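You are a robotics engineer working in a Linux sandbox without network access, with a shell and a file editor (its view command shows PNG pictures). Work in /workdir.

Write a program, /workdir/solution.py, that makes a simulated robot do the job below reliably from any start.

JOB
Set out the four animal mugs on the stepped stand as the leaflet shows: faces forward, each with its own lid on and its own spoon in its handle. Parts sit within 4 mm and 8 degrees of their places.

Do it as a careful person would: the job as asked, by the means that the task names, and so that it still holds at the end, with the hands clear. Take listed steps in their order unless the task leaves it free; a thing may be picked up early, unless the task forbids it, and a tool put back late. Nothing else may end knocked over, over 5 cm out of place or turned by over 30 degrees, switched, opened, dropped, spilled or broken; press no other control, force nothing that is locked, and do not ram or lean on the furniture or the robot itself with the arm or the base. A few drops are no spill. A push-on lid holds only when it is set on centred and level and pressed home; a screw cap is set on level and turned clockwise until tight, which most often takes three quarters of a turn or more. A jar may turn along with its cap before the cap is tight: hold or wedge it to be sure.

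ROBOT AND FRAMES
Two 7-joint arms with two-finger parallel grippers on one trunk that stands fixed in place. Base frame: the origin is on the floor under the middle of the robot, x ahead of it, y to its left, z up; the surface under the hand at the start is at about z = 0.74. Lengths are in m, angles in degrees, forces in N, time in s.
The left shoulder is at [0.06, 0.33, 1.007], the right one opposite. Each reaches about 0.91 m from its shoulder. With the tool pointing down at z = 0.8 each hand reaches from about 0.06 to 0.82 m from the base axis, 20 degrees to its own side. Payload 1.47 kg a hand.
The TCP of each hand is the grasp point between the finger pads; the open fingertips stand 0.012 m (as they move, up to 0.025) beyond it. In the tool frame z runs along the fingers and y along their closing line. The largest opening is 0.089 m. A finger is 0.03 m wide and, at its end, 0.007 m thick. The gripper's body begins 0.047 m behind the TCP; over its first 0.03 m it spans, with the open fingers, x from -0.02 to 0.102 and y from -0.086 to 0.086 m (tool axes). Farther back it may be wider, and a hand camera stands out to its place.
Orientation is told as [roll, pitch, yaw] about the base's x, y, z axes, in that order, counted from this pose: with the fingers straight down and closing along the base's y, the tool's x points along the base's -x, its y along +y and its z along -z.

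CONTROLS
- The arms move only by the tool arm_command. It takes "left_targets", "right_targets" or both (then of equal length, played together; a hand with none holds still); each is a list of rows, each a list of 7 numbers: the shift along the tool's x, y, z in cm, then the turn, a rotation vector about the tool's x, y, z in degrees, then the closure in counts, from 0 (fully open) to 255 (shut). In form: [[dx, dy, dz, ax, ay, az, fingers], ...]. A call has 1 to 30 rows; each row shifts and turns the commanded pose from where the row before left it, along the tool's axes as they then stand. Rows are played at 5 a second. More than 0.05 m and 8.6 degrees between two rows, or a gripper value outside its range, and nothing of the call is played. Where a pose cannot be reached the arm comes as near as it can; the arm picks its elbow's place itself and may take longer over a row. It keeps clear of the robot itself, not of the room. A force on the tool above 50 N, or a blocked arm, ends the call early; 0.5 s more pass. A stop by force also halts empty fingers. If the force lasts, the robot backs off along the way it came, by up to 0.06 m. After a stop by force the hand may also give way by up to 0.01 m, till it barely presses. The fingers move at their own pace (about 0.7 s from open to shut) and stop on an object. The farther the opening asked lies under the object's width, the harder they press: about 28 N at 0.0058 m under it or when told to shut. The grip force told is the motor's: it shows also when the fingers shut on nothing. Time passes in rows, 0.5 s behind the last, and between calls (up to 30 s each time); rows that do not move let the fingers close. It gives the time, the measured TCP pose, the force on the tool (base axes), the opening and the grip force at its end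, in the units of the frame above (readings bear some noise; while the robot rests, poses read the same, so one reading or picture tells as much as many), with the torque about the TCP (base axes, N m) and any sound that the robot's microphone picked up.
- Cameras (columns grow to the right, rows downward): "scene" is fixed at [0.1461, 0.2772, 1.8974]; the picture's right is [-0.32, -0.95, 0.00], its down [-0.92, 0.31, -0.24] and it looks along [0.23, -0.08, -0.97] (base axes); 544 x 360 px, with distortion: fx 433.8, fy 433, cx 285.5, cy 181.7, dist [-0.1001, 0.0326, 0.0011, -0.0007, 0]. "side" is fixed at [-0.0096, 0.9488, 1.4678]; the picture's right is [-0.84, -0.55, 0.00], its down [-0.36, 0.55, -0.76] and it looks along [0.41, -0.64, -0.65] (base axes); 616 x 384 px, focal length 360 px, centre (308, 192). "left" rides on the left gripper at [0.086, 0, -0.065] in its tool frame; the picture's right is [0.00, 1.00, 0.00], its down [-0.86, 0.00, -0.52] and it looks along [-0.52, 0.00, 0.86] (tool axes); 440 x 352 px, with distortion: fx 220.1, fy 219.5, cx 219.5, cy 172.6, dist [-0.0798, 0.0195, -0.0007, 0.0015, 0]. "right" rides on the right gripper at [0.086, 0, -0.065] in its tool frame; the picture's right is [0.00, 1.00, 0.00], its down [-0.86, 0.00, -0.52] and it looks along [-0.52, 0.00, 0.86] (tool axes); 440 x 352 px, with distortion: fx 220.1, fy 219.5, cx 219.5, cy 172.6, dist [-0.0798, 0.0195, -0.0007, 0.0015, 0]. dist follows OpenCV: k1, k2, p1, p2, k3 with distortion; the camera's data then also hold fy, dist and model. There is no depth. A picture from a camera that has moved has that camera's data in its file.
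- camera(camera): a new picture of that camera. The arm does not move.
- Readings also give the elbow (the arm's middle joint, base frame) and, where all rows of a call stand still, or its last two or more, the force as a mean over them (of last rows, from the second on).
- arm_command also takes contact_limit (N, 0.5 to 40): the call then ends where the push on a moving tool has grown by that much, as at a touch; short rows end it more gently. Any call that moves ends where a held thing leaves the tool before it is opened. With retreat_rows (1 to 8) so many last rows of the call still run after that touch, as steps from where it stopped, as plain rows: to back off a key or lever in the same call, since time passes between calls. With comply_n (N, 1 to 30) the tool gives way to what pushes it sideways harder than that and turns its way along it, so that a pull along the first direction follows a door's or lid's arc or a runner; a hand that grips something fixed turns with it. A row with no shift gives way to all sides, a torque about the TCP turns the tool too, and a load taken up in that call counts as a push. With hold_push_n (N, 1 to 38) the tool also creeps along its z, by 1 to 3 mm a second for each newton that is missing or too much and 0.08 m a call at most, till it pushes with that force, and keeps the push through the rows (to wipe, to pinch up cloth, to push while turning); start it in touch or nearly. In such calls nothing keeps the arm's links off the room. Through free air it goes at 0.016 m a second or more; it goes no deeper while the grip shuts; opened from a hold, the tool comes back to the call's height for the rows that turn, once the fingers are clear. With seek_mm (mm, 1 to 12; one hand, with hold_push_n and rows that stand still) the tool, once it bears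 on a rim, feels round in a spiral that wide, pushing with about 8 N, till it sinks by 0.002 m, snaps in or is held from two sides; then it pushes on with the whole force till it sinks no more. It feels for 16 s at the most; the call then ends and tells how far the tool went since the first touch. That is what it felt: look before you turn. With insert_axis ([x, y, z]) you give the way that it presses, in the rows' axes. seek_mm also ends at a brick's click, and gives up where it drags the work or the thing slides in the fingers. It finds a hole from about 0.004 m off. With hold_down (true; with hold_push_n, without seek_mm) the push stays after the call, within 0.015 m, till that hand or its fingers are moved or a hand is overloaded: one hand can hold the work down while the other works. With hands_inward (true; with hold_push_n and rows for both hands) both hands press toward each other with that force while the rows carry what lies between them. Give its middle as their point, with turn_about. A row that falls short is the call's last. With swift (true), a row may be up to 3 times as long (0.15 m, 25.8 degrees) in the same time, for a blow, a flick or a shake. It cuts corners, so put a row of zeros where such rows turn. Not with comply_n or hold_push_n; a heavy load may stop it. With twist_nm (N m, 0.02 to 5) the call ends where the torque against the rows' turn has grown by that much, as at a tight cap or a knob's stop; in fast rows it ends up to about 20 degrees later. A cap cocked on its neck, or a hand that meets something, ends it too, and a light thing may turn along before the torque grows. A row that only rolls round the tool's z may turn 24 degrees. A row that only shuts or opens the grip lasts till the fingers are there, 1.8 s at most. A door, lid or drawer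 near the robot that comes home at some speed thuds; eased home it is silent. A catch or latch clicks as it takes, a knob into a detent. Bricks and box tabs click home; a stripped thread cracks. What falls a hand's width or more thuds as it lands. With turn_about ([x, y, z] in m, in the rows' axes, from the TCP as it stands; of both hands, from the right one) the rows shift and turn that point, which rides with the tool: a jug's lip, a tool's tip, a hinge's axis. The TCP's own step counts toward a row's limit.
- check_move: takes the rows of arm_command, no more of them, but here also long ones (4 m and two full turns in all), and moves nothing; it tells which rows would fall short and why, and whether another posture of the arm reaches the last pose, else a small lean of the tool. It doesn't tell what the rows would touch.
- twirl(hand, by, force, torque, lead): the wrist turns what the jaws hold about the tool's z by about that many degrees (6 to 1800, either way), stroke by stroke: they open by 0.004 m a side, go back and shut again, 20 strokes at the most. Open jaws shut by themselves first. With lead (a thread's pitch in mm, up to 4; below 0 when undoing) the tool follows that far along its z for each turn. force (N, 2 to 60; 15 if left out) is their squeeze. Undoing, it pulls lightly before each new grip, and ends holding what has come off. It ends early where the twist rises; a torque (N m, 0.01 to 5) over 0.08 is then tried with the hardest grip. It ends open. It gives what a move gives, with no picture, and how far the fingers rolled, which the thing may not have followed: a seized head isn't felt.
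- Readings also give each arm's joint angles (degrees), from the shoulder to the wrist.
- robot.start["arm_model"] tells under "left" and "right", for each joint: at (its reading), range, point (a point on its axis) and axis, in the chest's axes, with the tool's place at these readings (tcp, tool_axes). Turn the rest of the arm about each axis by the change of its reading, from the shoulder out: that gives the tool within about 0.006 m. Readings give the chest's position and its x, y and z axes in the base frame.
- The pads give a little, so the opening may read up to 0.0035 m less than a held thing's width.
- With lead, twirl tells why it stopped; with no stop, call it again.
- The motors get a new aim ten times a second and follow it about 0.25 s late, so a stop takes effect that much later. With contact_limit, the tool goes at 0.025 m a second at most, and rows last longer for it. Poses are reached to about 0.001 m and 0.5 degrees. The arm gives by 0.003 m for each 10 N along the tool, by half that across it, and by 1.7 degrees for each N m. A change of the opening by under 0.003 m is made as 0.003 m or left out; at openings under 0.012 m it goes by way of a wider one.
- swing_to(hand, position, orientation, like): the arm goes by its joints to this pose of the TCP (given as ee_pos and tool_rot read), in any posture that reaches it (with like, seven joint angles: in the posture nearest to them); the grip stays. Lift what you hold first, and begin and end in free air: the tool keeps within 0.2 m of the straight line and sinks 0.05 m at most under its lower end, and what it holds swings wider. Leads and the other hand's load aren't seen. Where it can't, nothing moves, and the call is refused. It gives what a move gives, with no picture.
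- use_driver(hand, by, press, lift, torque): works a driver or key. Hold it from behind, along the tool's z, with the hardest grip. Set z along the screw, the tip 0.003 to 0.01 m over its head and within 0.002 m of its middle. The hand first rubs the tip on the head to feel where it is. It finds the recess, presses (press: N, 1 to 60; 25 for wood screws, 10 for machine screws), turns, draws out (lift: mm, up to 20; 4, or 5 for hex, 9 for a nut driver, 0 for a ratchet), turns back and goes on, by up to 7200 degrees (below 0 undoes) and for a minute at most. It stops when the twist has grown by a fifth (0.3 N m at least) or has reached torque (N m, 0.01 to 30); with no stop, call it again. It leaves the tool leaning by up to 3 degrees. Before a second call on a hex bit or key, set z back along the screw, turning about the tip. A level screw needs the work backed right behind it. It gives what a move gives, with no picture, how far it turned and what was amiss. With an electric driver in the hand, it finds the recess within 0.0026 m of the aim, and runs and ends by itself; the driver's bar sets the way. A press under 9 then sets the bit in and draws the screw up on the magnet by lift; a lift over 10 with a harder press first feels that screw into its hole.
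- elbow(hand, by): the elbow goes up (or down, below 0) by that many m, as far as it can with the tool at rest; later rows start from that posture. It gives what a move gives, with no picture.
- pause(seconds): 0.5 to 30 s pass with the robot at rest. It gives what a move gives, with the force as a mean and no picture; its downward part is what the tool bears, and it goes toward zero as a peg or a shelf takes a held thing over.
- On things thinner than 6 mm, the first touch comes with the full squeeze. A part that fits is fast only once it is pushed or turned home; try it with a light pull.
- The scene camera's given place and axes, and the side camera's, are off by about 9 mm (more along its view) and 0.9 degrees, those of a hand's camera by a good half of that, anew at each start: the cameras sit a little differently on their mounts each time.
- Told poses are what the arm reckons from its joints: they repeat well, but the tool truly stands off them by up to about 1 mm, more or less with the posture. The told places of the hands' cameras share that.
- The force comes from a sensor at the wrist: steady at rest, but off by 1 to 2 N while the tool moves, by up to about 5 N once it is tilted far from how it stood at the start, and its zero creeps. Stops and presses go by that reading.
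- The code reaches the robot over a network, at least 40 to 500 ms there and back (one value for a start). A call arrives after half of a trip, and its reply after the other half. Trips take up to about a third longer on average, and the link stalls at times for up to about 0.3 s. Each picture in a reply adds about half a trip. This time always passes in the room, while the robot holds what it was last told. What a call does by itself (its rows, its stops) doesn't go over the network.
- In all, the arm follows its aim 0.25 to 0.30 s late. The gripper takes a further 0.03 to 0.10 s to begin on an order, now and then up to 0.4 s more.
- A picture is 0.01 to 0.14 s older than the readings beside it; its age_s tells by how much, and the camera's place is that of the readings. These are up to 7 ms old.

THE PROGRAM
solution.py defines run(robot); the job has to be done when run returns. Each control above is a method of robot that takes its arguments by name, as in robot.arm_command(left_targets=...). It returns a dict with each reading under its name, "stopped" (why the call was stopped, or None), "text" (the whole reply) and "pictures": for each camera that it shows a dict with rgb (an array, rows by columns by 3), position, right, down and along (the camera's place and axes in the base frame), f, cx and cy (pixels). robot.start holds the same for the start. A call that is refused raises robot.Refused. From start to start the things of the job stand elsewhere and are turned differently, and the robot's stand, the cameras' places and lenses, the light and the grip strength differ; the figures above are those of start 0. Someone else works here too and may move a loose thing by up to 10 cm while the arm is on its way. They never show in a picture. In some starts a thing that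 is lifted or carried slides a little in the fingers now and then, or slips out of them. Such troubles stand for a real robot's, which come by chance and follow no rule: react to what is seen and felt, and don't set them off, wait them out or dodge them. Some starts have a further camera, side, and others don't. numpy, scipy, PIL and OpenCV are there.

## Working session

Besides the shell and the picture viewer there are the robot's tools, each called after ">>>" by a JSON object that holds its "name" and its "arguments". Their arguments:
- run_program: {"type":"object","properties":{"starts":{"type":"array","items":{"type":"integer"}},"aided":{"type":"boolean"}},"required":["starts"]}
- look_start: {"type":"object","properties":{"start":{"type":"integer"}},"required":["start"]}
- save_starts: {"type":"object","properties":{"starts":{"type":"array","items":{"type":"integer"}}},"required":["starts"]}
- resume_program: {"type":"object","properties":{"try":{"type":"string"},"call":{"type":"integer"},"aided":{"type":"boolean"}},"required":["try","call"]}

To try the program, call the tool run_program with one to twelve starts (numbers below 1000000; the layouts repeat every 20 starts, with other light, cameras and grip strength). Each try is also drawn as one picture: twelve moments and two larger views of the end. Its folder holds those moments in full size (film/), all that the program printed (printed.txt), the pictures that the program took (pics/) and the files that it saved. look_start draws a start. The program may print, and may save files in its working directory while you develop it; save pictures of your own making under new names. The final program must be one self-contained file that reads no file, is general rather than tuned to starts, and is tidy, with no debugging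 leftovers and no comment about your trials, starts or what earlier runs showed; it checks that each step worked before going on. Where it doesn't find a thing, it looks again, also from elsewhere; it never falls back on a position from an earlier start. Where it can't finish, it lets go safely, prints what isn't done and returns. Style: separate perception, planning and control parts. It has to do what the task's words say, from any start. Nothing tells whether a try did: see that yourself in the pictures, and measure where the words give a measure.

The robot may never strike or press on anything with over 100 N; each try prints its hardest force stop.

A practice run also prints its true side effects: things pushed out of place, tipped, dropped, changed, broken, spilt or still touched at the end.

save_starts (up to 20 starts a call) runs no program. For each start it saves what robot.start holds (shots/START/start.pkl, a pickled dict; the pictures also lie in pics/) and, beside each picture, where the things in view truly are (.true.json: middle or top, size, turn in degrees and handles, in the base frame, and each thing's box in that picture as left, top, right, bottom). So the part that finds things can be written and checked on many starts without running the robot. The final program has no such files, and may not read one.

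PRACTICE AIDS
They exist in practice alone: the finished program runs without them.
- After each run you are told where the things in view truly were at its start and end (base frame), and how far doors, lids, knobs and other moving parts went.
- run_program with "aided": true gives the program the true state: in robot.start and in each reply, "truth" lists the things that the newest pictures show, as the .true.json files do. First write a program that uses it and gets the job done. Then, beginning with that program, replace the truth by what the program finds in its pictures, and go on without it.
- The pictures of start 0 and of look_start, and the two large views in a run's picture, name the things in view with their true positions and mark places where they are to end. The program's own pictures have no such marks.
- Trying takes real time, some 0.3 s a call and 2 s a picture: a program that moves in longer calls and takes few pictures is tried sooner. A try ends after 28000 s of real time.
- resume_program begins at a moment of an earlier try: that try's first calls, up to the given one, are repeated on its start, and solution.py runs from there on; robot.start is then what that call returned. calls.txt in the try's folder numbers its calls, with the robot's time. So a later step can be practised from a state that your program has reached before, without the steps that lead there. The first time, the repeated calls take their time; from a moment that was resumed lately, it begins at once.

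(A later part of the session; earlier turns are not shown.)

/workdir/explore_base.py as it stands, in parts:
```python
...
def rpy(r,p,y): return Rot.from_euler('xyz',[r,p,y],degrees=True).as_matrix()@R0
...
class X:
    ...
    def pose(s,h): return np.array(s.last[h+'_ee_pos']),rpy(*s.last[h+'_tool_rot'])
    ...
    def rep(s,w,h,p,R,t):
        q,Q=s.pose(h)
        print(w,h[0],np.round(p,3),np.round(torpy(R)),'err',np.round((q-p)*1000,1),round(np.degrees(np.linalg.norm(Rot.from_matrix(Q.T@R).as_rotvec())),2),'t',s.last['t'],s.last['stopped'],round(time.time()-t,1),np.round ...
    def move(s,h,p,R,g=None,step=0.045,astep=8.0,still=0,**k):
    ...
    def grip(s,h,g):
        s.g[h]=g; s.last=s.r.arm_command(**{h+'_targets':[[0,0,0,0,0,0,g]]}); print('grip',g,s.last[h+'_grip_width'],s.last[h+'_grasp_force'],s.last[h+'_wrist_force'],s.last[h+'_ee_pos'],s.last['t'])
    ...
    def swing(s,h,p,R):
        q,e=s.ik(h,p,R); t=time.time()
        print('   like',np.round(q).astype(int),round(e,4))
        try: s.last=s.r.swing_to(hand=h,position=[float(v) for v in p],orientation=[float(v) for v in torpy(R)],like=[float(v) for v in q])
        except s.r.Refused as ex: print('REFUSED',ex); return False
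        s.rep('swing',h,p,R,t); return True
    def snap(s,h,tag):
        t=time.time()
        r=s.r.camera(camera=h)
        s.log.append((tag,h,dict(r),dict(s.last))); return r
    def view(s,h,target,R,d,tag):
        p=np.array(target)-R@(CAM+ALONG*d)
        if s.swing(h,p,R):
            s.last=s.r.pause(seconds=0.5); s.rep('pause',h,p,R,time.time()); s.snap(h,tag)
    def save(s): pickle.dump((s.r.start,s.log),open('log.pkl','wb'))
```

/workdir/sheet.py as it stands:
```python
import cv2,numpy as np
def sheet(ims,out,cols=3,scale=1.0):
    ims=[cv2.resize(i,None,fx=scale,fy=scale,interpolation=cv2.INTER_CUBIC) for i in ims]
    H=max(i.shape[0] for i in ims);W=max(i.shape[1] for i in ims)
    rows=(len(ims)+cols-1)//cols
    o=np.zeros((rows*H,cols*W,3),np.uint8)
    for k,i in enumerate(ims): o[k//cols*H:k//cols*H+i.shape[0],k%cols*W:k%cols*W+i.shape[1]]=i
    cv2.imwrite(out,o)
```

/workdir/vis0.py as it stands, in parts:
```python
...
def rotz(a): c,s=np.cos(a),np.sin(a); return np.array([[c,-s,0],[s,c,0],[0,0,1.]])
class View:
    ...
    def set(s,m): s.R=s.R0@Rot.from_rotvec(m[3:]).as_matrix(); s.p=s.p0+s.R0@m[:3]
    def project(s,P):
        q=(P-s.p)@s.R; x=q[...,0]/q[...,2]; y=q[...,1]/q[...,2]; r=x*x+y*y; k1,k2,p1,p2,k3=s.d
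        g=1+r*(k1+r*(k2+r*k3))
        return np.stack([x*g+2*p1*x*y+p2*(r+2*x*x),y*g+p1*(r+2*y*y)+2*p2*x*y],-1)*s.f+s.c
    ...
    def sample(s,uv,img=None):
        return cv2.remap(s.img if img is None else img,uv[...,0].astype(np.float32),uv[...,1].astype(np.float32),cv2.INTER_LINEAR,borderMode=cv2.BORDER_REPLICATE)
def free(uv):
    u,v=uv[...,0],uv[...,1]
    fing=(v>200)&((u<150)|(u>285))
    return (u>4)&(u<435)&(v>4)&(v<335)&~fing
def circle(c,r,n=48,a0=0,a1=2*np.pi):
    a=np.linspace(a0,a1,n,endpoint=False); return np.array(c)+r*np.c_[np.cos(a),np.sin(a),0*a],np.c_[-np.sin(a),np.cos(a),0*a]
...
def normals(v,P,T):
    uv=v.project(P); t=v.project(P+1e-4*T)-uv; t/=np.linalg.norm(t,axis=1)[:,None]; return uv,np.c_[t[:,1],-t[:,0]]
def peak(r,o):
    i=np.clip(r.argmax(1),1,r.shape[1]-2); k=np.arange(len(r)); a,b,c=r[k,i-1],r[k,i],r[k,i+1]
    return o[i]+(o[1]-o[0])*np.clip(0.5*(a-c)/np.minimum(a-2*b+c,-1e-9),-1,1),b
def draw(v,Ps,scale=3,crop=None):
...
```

View /workdir/v/a.png

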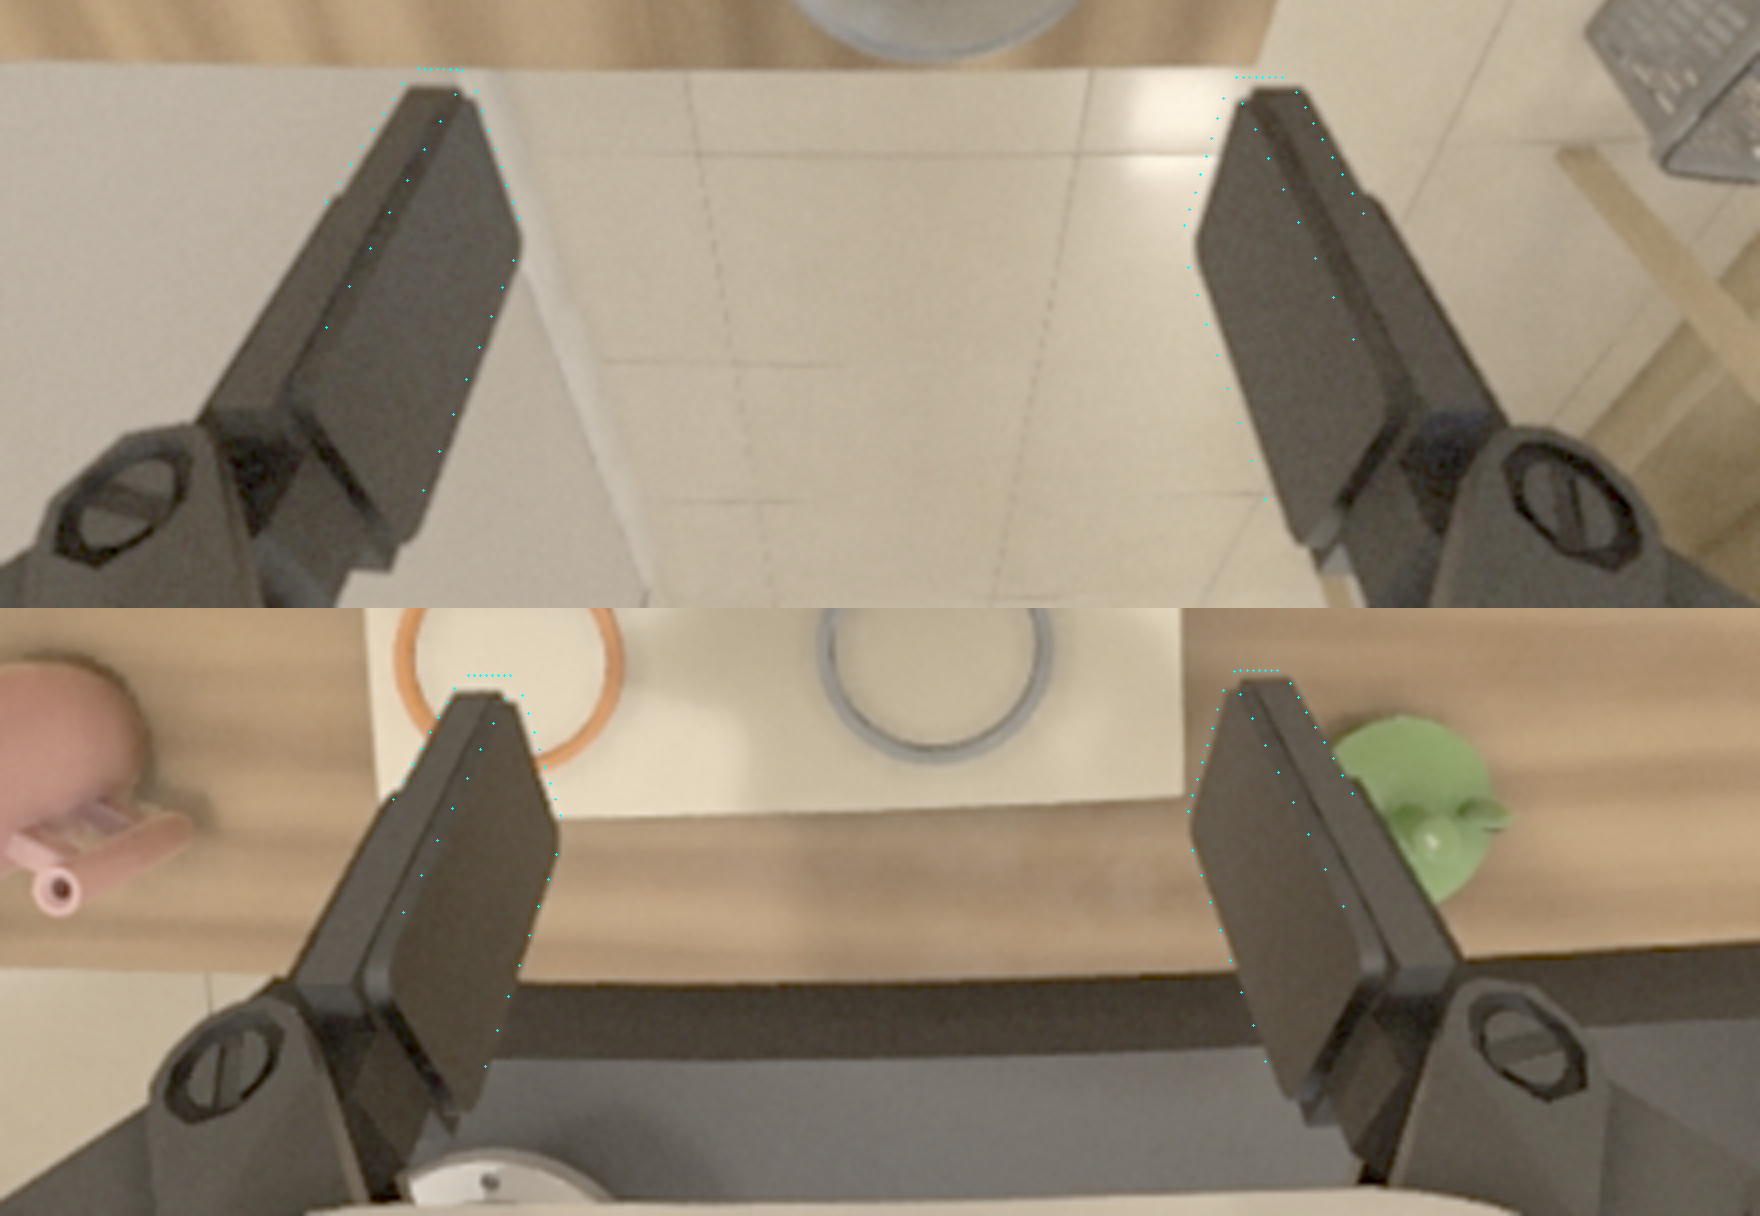

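```bash
cd /workdir; cat > fit_mug.py <<'E'
from vis0 import *
from sheet import sheet
S,L=pickle.load(open('runs/006_start0/log.pkl','rb'))
L4=pickle.load(open('runs/004_start0/log.pkl','rb'))
m=np.load('mount0.npy')
ims=[]
for name,x0 in [('fox',[0.445,0.481,-123]),('koala',[0.333,0.696,-18])]:
    V=[View(l[2]['pictures'][l[1]]) for l in L+L4 if l[0].startswith(name+'mug')]
    for v in V: v.set(m[:6])
    a=np.radians(x0[2]); x=np.array([x0[0]-0.0185*np.cos(a),x0[1]-0.0185*np.sin(a),a,0.812,0.0365,0.0325,0.065,0.808,0.0085,0.0045])
    def model(x):
        cs=[circle([0,0,x[3]],x[4],60),circle([0,0,x[3]],x[5],60),circle([x[6],0,x[7]],x[8],24),circle([x[6],0,x[7]],x[9],16)]
        R=rotz(x[2]); return np.vstack([c[0] for c in cs])@R.T+[x[0],x[1],0],np.vstack([c[1] for c in cs])@R.T
    for Lr in [2.5,2,2,1.5,1.5]:
        P,T=model(x); obs=[]
        for v in V:
            uv,n=normals(v,P,T); o=np.arange(-Lr-3,Lr+3.1,0.25)
            pr=v.sample(uv[:,None]+o[None,:,None]*n[:,None])
            r=np.linalg.norm(gaussian_filter1d(pr,2,axis=1,order=1),axis=2)[:,12:-12]
            d,st=peak(r,o[12:-12]); obs.append((uv+d[:,None]*n,n,free(uv)&(st>1.5)&(np.abs(d)<Lr-.2)))
        def res(x):
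            P,T=model(x); return np.concatenate([((v.project(P)-u)*n).sum(1)[ok] for v,(u,n,ok) in zip(V,obs)])
        r=least_squares(res,x,loss='cauchy',f_scale=0.4,x_scale=0.001); x=r.x
    print(name,np.median(np.abs(r.fun)),x,np.degrees(x[2]))
    P,T=model(x)
    R=rotz(x[2]); ex=[circle([0,0,0.74],0.030,30)[0]@R.T+[x[0],x[1],0],circle([0.065,0,0.752],0.0085,12)[0]@R.T+[x[0],x[1],0]]
    ims+=[draw(v,[P[::2]]+ex,3,(v.project(np.array([[x0[0],x0[1],0.79]]))[0],72)) for v in V]
sheet(ims,'v/a.png',4)
E
python3 fit_mug.py
```

```text
fox 0.1881936112927411 [ 0.4537  0.496  -2.1401  0.8121  0.037   0.0329  0.0639  0.8083  0.0086  0.0053] -122.61731076109227
koala 0.24034785047695262 [ 0.3161  0.7017 -0.2978  0.812   0.037   0.0328  0.064   0.808   0.0085  0.0053] -17.06548538879808
```

View /workdir/v/a.png

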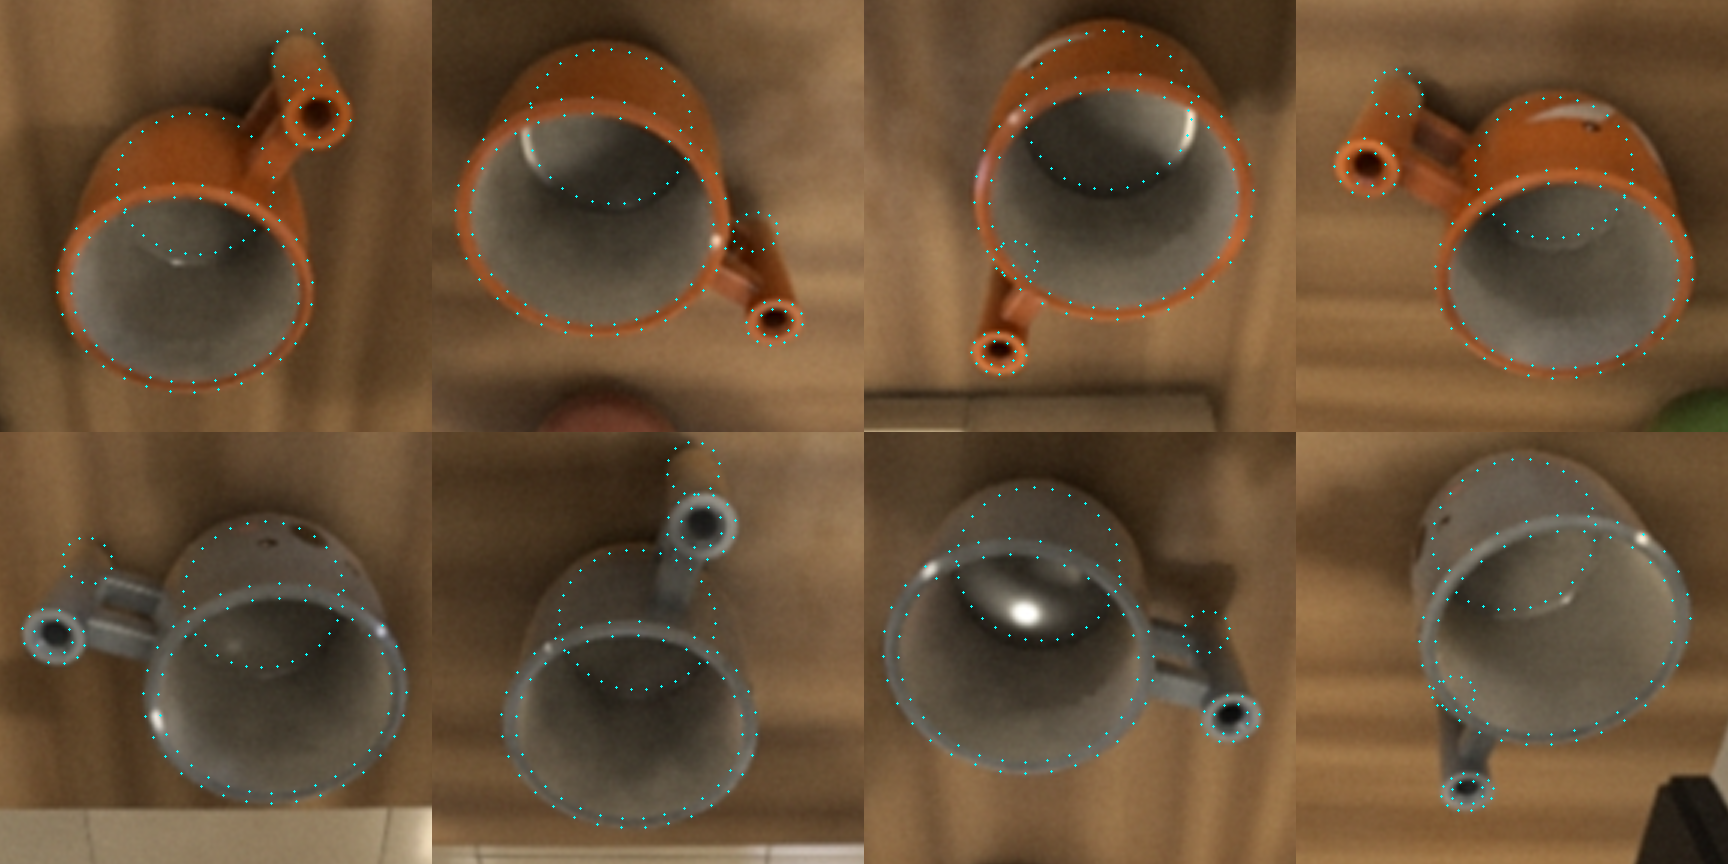

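```bash
cd /workdir; cat explore_base.py > solution.py; cat >> solution.py <<'E'
def run(robot):
    x=X(robot)
    T={t['name']:t for t in robot.start['truth']}
    x.swing('left',[0.35,0.55,1.05],rpy(0,0,90))
    for m in ['bunny','frog','fox','koala']:
        c=np.array(T[m+' lid']['centre']); 
        x.swing('right',[c[0],c[1],0.98],rpy(0,0,90))
        for y in [70,115,160,205,250,295,340]:
            if m=='koala' and 130<y<230: continue
            if m=='frog' and y==70: continue
            x.view('right',c,rpy(0,0,y),0.21 if m in('fox','koala') else 0.18,m+f'lid{y}')
        x.move('right',x.pose('right')[0]*[1,1,0]+[0,0,0.98],x.pose('right')[1])
    c=np.array(T['orange china spoon']['centre'])+[0,0,0.02]
    x.swing('right',[c[0],c[1],1.0],rpy(0,0,90))
    for y,p in [(90,-15),(135,-15),(180,-15),(270,-15),(330,-20)]:
        x.view('right',c,rpy(0,p,y),0.2,f'spoon{y}')
    for g in [50,100,150,200,230,255,0]:
        x.grip('right',g)
    x.save()
E
```

```text
(no output)
```

>>> {"name": "run_program", "arguments": {"starts": [0], "aided": true}}

```text
start 0: the program ran to its end; ended at 131 s after 107 calls; force stops 0; side effects: none; picture: runs/007_start0/film.png
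truly, at the start (base frame, m): stepped mug stand middle [0.39, 0.209, 0.773], turned -89.0 degrees; bunny mug middle [0.286, 0.487, 0.776], turned -118.0 degrees; bunny lid middle [0.303, -0.253, 0.762], turned 124.0 degrees; pink china spoon middle [0.489, -0.064, 0.803], turned -90.0 degrees; frog mug middle [0.587, 0.589, 0.776], turned 134.0 degrees; frog lid middle [0.262, -0.033, 0.758], turned -83.0 degrees; green china spoon middle [0.489, -0.168, 0.803], turned -90.0 degrees; fox mug middle [0.445, 0.481, 0.776], turned -123.0 degrees; fox lid middle [0.387, -0.134, 0.758], turned -82.0 degrees; orange china spoon middle [0.489, -0.116, 0.803], turned -90.0 degrees; koala mug middle [0.333, 0.696, 0.776], turned -18.0 degrees; koala lid middle [0.655, -0.025, 0.758], turned -176.0 degrees; grey china spoon middle [0.489, -0.012, 0.803], turned -90.0 degrees; spoon block middle [0.49, -0.09, 0.758], turned -90.0 degrees; mug display leaflet middle [0.734, 0.259, 0.873], turned -84.0 degrees
truly, at the end (base frame, m): stepped mug stand middle [0.39, 0.209, 0.773], turned -89.0 degrees; bunny mug middle [0.286, 0.487, 0.776], turned -118.0 degrees; bunny lid middle [0.303, -0.253, 0.762], turned 124.0 degrees; pink china spoon middle [0.489, -0.064, 0.803], turned -90.0 degrees; frog mug middle [0.587, 0.589, 0.776], turned 134.0 degrees; frog lid middle [0.262, -0.033, 0.758], turned -83.0 degrees; green china spoon middle [0.489, -0.168, 0.803], turned -90.0 degrees; fox mug middle [0.445, 0.481, 0.776], turned -123.0 degrees; fox lid middle [0.387, -0.134, 0.758], turned -82.0 degrees; orange china spoon middle [0.489, -0.116, 0.803], turned -90.0 degrees; koala mug middle [0.333, 0.696, 0.776], turned -18.0 degrees; koala lid middle [0.655, -0.025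, 0.758], turned -176.0 degrees; grey china spoon middle [0.489, -0.012, 0.803], turned -90.0 degrees; spoon block middle [0.49, -0.09, 0.758], turned -90.0 degrees
   0. -20.] err [ 0.8  0.4 -1.5] 0.1 t 102.7 None 0.8 [  28   40    2   58   -1   82 -131] F [0.3, 0.0, -0.3] w 0.0889 0.0
   like [ 27   1   0 111   0  69 117] 0.0
swing r [ 0.489 -0.116  1.   ] [ 0.  0. 90.] err [ 0.5 -0.3 -0.3] 0.1 t 109.2 None 2.7 [ 30   1  -4 111   0  69 116] F [0.3, 0.4, -0.1] w 0.0889 0.0
   like [ 16  -1   0 128  19  51  94] 0.0
swing r [ 0.489 -0.16   0.921] [  0. -15.  90.] err [ 0.3 -0.5 -0.4] 0.22 t 110.4 None 0.8 [ 25  -1  -9 128  19  50  94] F [0.1, -0.2, 0.0] w 0.0889 0.1
pause r [ 0.489 -0.16   0.921] [  0. -15.  90.] err [-0.2 -0.2 -0.1] 0.16 t 111.5 None 0.0 [ 25  -1  -9 128  19  50  94] F [0.2, -0.1, -0.1] w 0.0889 0.0
   like [ 16  13   0 108  14  67  55] 0.0
swing r [ 0.52  -0.147  0.921] [  0. -15. 135.] err [-0.3  0.2 -0.4] 0.14 t 113.2 None 0.6 [ 17  13  -1 109  14  67  54] F [0.2, 0.1, -0.2] w 0.0889 0.1
pause r [ 0.52  -0.147  0.921] [  0. -15. 135.] err [-0.4  0.1 -0.5] 0.1 t 114.3 None 0.0 [ 17  13  -1 108  14  67  54] F [0.5, 0.1, 0.0] w 0.0889 0.0
   like [22 23  0 93  6 78 20] 0.0
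swing r [ 0.533 -0.116  0.921] [  0. -15. 180.] err [ 0.2 -0.1 -0.7] 0.12 t 115.8 None 0.7 [21 23  1 93  5 78 20] F [0.1, -0.1, -0.1] w 0.0889 0.1
pause r [ 0.533 -0.116  0.921] [  0. -15. 180.] err [-0.2  0.2 -0.5] 0.0 t 116.9 None 0.0 [21 23  1 93  5 78 20] F [0.4, 0.3, 0.3] w 0.0889 0.1
   like [ 36  15   0 105 -13  70 -48] 0.0
swing r [ 0.489 -0.072  0.921] [  0. -15. -90.] err [ 0.3  0.4 -0. ] 0.16 t 119.2 None 1.0 [ 34  15   2 105 -13  70 -48] F [0.4, 0.1, 0.3] w 0.0889 0.0
pause r [ 0.489 -0.072  0.921] [  0. -15. -90.] err [ 0.4  0.2 -0.1] 0.19 t 120.2 None 0.0 [ 34  15   2 105 -13  70 -48] F [0.3, 0.2, 0.4] w 0.0889 0.0
   like [ 39  -4   0 133 -26  47 -93] 0.0
swing r [ 0.444 -0.09   0.917] [  0. -20. -30.] err [-0.2  0.4  0.2] 0.36 t 122.1 None 0.7 [ 33  -4   6 133 -26  47 -94] F [0.4, -0.1, -0.1] w 0.0889 0.0
pause r [ 0.444 -0.09   0.917] [  0. -20. -30.] err [-0.   0.4  0.1] 0.32 t 123.1 None 0.0 [ 33  -4   6 133 -26  47 -94] F [0.4, 0.0, -0.1] w 0.0889 0.0
grip 50 0.0721 0.2 [0.5, 0.0, 0.0] [0.4435, -0.0893, 0.917] 124.5
grip 100 0.0539 0.1 [0.5, 0.1, -0.1] [0.4435, -0.0893, 0.917] 125.5
grip 150 0.0367 0.2 [0.3, 0.0, -0.1] [0.4435, -0.0893, 0.917] 126.5
grip 200 0.0189 0.1 [0.4, 0.0, -0.2] [0.4435, -0.0893, 0.917] 127.5
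grip 230 0.008 0.0 [0.4, 0.0, -0.1] [0.4435, -0.0893, 0.917] 128.5
grip 255 0.0 22.2 [0.3, 0.1, -0.2] [0.4435, -0.0893, 0.917] 129.5
grip 0 0.0889 0.0 [0.3, 0.1, -0.1] [0.4435, -0.0893, 0.9171] 130.9
```

```bash
cd /workdir; R=$(ls -d runs/* | tail -1); grep -i refus $R/printed.txt; python3 -c "
from vis0 import *; from sheet import *
S,L=pickle.load(open('$R/log.pkl','rb'))
print([l[0] for l in L])
im=[np.ascontiguousarray(l[2]['pictures'][l[1]]['rgb'][:,:,::-1]) for l in L]
sheet([i[112:232,160:280][::-1,::-1] for i,l in zip(im,L) if 'lid' in l[0]],'v/a.png',7,2.1)
sheet([i[70:270,90:350][::-1,::-1] for i,l in zip(im,L) if 'spoon' in l[0]],'v/b.png',3,2.3)
"
```

```text
['bunnylid70', 'bunnylid115', 'bunnylid160', 'bunnylid205', 'bunnylid250', 'bunnylid295', 'bunnylid340', 'froglid115', 'froglid160', 'froglid205', 'froglid250', 'froglid295', 'froglid340', 'foxlid70', 'foxlid115', 'foxlid160', 'foxlid205', 'foxlid250', 'foxlid295', 'foxlid340', 'koalalid70', 'koalalid115', 'koalalid250', 'koalalid295', 'koalalid340', 'spoon90', 'spoon135', 'spoon180', 'spoon270', 'spoon330']
```

View /workdir/v/a.png

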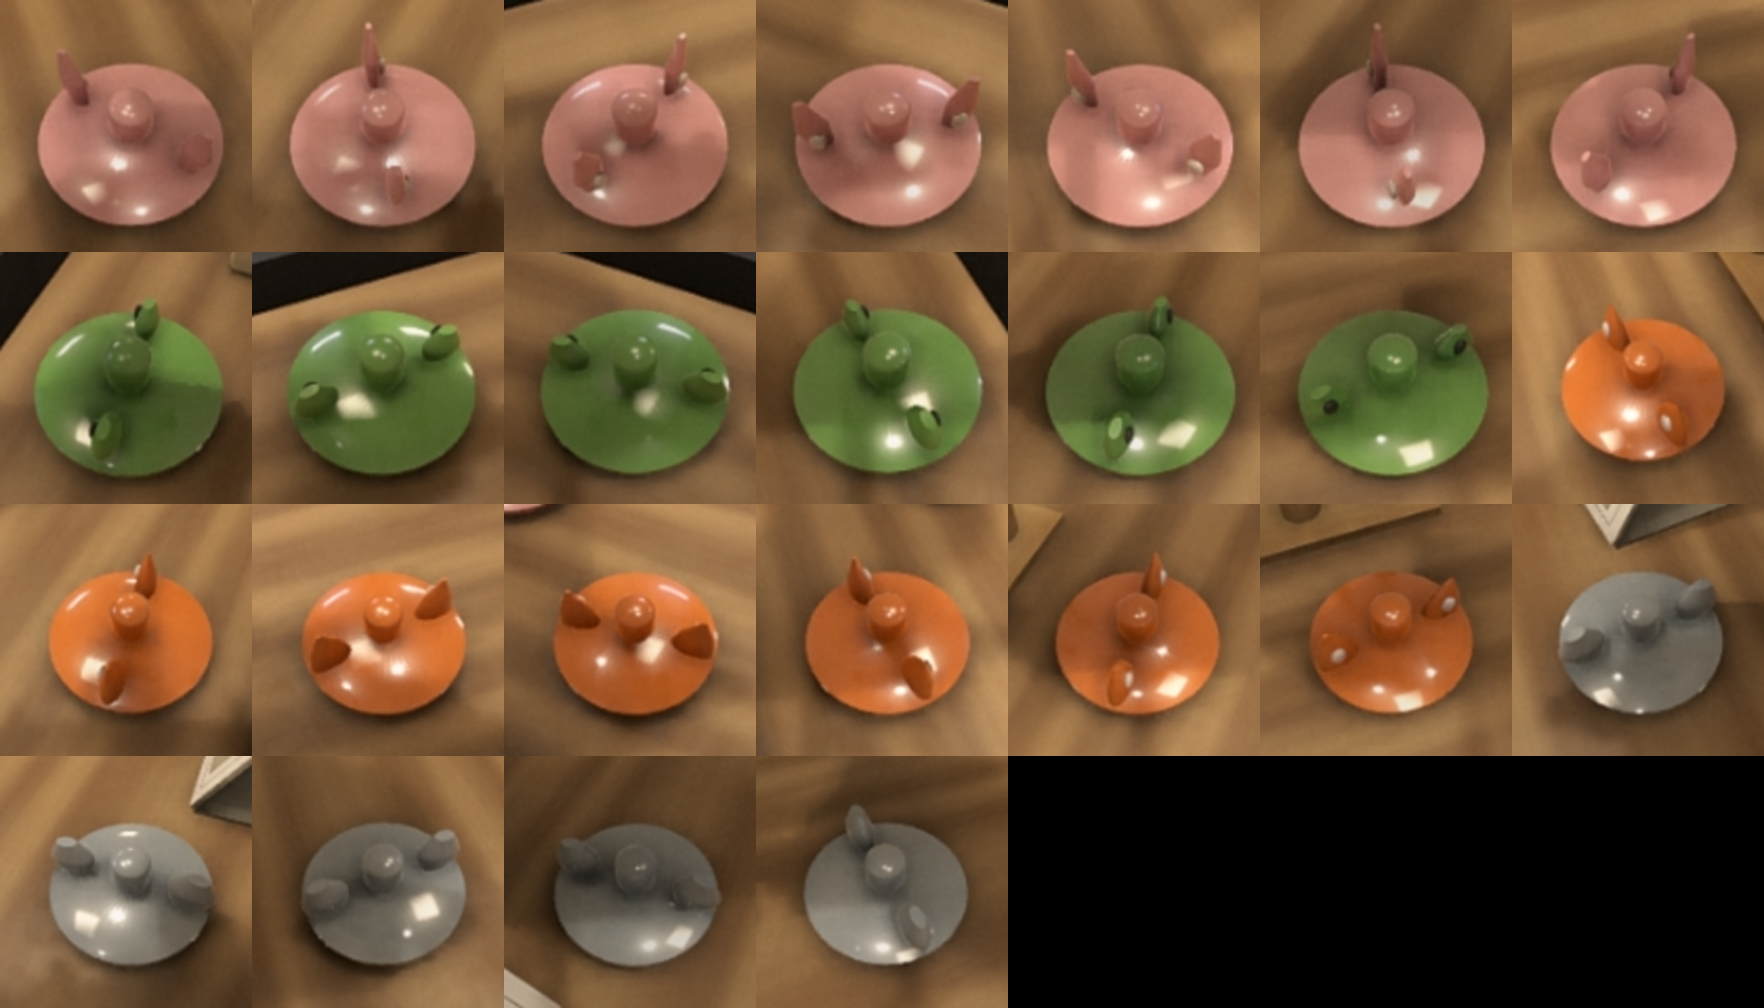

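View /workdir/v/b.png

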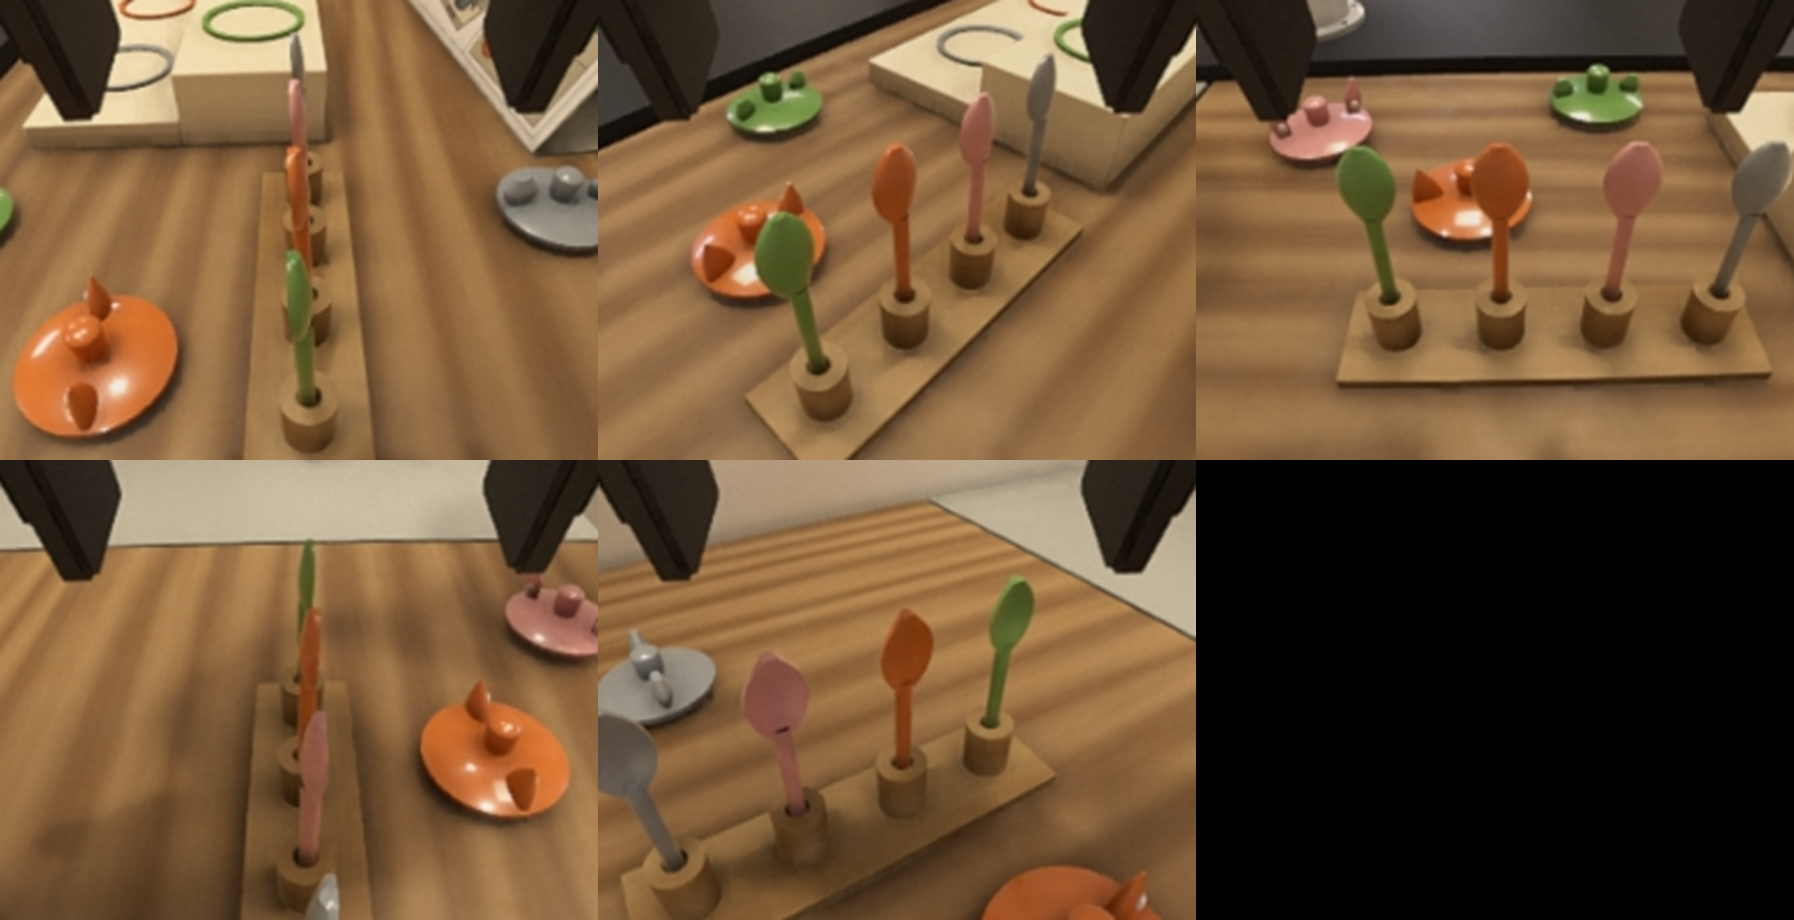

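```bash
cd /workdir; cat > fit_lid.py <<'E'
from vis0 import *
from sheet import sheet
import sys
S,L=pickle.load(open('runs/007_start0/log.pkl','rb'))
L4=pickle.load(open('runs/004_start0/log.pkl','rb'))
m=np.load('mount0.npy')
out={}
for name,x0 in [('bunny',[0.303,-0.253,124]),('frog',[0.262,-0.033,-83]),('fox',[0.387,-0.134,-82]),('koala',[0.655,-0.025,-176])]:
    V=[View(l[2]['pictures'][l[1]]) for l in L+L4 if l[0].startswith(name+'lid')]
    for v in V: v.set(m[6:12])
    x=np.array([x0[0],x0[1],0.750,0.039])
    def model(x): return circle(x[:3],x[3],72)
    for Lr in [4,3,2,2,1.5,1.5]:
        P,T=model(x); obs=[]
        for v in V:
            uv,n=normals(v,P,T); o=np.arange(-Lr-3,Lr+3.1,0.25)
            pr=v.sample(uv[:,None]+o[None,:,None]*n[:,None])
            r=np.linalg.norm(gaussian_filter1d(pr,2,axis=1,order=1),axis=2)[:,12:-12]
            d,st=peak(r,o[12:-12]); obs.append((uv+d[:,None]*n,n,free(uv)&(st>1.5)&(np.abs(d)<Lr-.2)))
        def res(x):
            P,T=model(x); return np.concatenate([((v.project(P)-u)*n).sum(1)[ok] for v,(u,n,ok) in zip(V,obs)])
        r=least_squares(res,x,loss='cauchy',f_scale=0.4,x_scale=0.001); x=r.x
    print(name,np.median(np.abs(r.fun)),x)
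    # rectify on the vertical plane through the ears
    a=np.radians(x0[2]); R=rotz(a)
    X,Z=np.meshgrid(np.arange(-0.045,0.045,0.00015),np.arange(0.05,0,-0.00015))
    G=np.stack([X,0*X,Z],-1)@R.T+[x[0],x[1],0.74]
    ims=[]
    order=sorted(V,key=lambda v:abs((v.p-x[:3])@R[:,0]))[:3]
    for v in order:
        im=v.sample(v.project(G))[:,:,::-1].clip(0,255); im=np.ascontiguousarray((im*1.3).clip(0,255).astype(np.uint8))
        for xx in np.arange(-0.04,0.041,0.01):
            for zz in np.arange(0.01,0.05,0.01): cv2.circle(im,(int((xx+0.045)/0.00015),int((0.05-zz)/0.00015)),1,(255,255,0),-1)
        ims.append(im)
    out[name]=ims
sheet(sum(out.values(),[]),'v/a.png',3)
E
python3 fit_lid.py
```

```text
bunny 0.13193170521003902 [ 0.303  -0.2526  0.7516  0.0389]
frog 0.15355594253724164 [ 0.2615 -0.0331  0.7515  0.0389]
fox 0.1471435890107797 [ 0.3873 -0.1336  0.7513  0.0389]
koala 0.14131530861419445 [ 0.6547 -0.0247  0.7516  0.0389]
```

View /workdir/v/a.png

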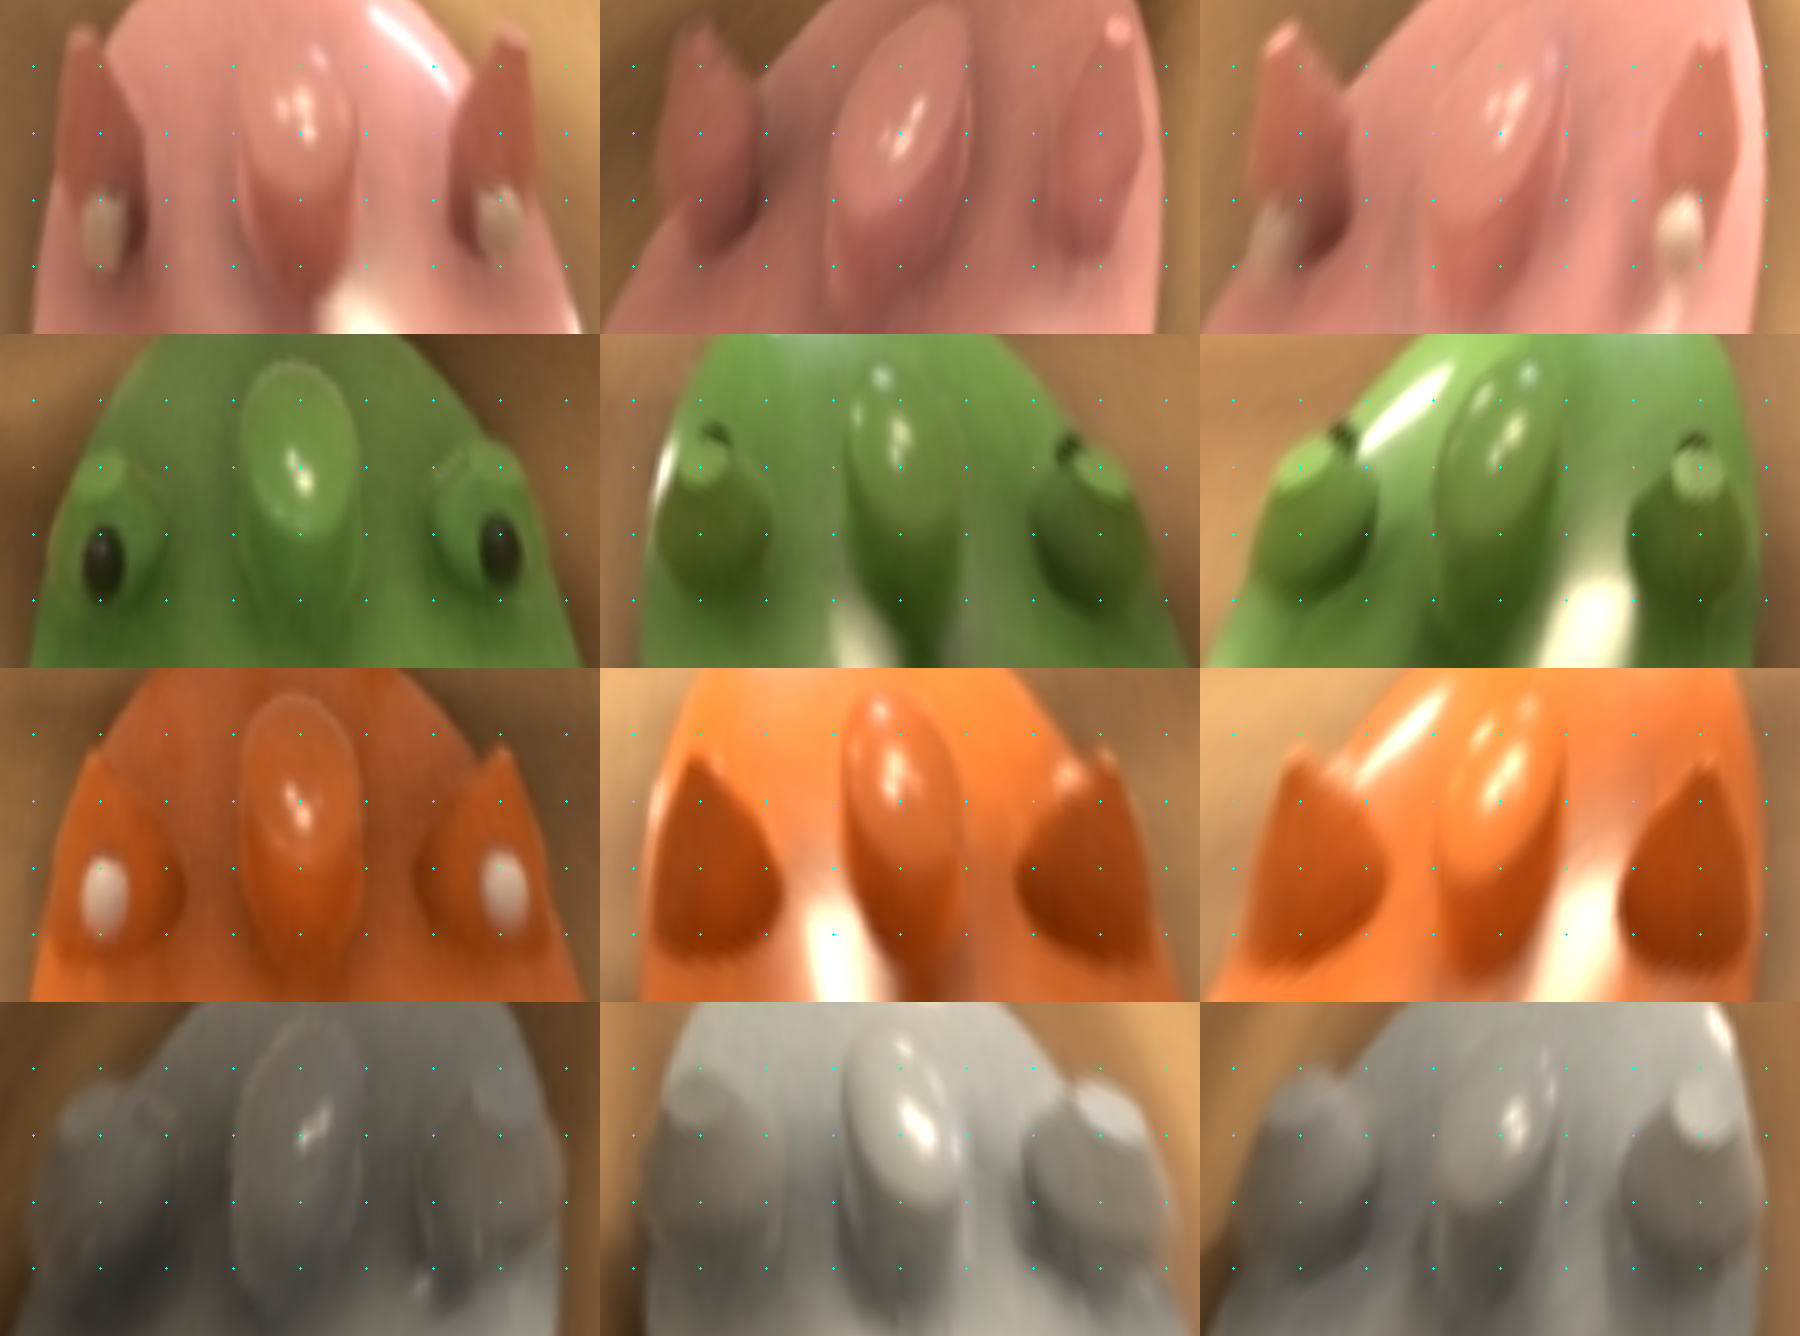

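```bash
cd /workdir; cat explore_base.py > solution.py; cat >> solution.py <<'E'
def rotz(a): a=np.radians(a);c,s=np.cos(a),np.sin(a); return np.array([[c,-s,0],[s,c,0],[0,0,1.]])
def run(robot):
    x=X(robot); up=np.array([0,0,1.])
    def show(n):
        for t in x.last.get('truth',[]):
            if n in t['name']: print('   TRUTH',t['name'],t['centre'],t['yaw'],t['tilt'],t['foot_top_z'])
    sy=-88.7; S=np.array([0.3896,0.2091,0.74]); ring=S+rotz(sy)@[0.06,0.06,0.062]
    print('ring',ring)
    x.swing('right',[0.3,-0.45,1.05],rpy(0,0,60))
    h='left'; m=np.array([0.5995,0.576,0.80]); R=rpy(0,0,134)
    x.swing(h,m+0.2*up,R); x.move(h,m+0.1*up,R); x.snap(h,'mug_pre')
    x.move(h,m,R,contact_limit=6); x.snap(h,'mug_at'); x.grip(h,255); x.snap(h,'mug_held'); show('frog mug')
    x.move(h,m+0.18*up,R,still=3); x.snap(h,'mug_lifted'); show('frog mug')
    R=rpy(0,0,sy); p=ring+0.06*up
    x.swing(h,p+0.11*up,R); x.move(h,p+0.015*up,R,still=3); x.snap(h,'mug_over'); show('frog mug')
    x.move(h,p-0.006*up,R,contact_limit=3,step=0.002); x.snap(h,'mug_down'); show('frog mug')
    x.last=robot.pause(seconds=1); x.rep('pause',h,p,R,0)
    x.grip(h,0); x.move(h,p+0.11*up,R); x.snap(h,'mug_after'); show('frog mug')
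    x.swing(h,[0.35,0.55,1.05],rpy(0,0,200))
    h='right'; l=np.array([0.2615,-0.0331,0.74+0.022+0.025]); R=rpy(0,0,-83)
    x.swing(h,l+0.2*up,R); x.move(h,l+0.07*up,R,g=130); x.snap(h,'lid_pre')
    x.move(h,l,R,contact_limit=6); x.snap(h,'lid_at'); x.grip(h,255); x.snap(h,'lid_held'); show('frog lid')
    x.move(h,l+0.18*up,R,still=3); x.snap(h,'lid_lifted'); show('frog lid')
    R=rpy(0,0,sy); p=ring+(0.072-0.008+0.047)*up
    x.swing(h,p+0.06*up,R); x.snap(h,'lid_high'); x.move(h,p+0.015*up,R,still=3); x.snap(h,'lid_over'); show('frog')
    x.move(h,p-0.008*up,R,contact_limit=3,step=0.002); x.snap(h,'lid_down'); show('frog')
    x.last=robot.pause(seconds=1); x.rep('pause',h,p,R,0)
    x.grip(h,130); x.move(h,p+0.08*up,R); x.snap(h,'lid_after'); show('frog')
    s=np.array([0.488,-0.168,0.859-0.028+0.024]); R=rpy(0,0,-90)
    x.swing(h,s+0.15*up,R); x.move(h,s+0.06*up,R,g=150); x.snap(h,'sp_pre')
    x.move(h,s,R,contact_limit=6); x.snap(h,'sp_at'); x.grip(h,255); x.snap(h,'sp_held'); show('green')
    x.move(h,s+0.15*up,R,still=3); x.snap(h,'sp_lifted'); show('green')
    R=rpy(0,0,sy); p=ring+rotz(sy)@[0.064,0,0.068]+(s[2]-0.748)*up
    x.swing(h,p+0.03*up,R); x.snap(h,'sp_high'); x.move(h,p+0.004*up,R,still=3); x.snap(h,'sp_over'); show('green')
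    x.move(h,p-0.07*up,R,contact_limit=2,step=0.003); x.snap(h,'sp_down'); show('green'); show('frog')
    x.last=robot.pause(seconds=1); x.rep('pause',h,p,R,0)
    x.grip(h,170); show('green'); x.move(h,p+0.03*up,R); x.snap(h,'sp_after'); show('green')
    x.save()
E
```

```text
(no output)
```

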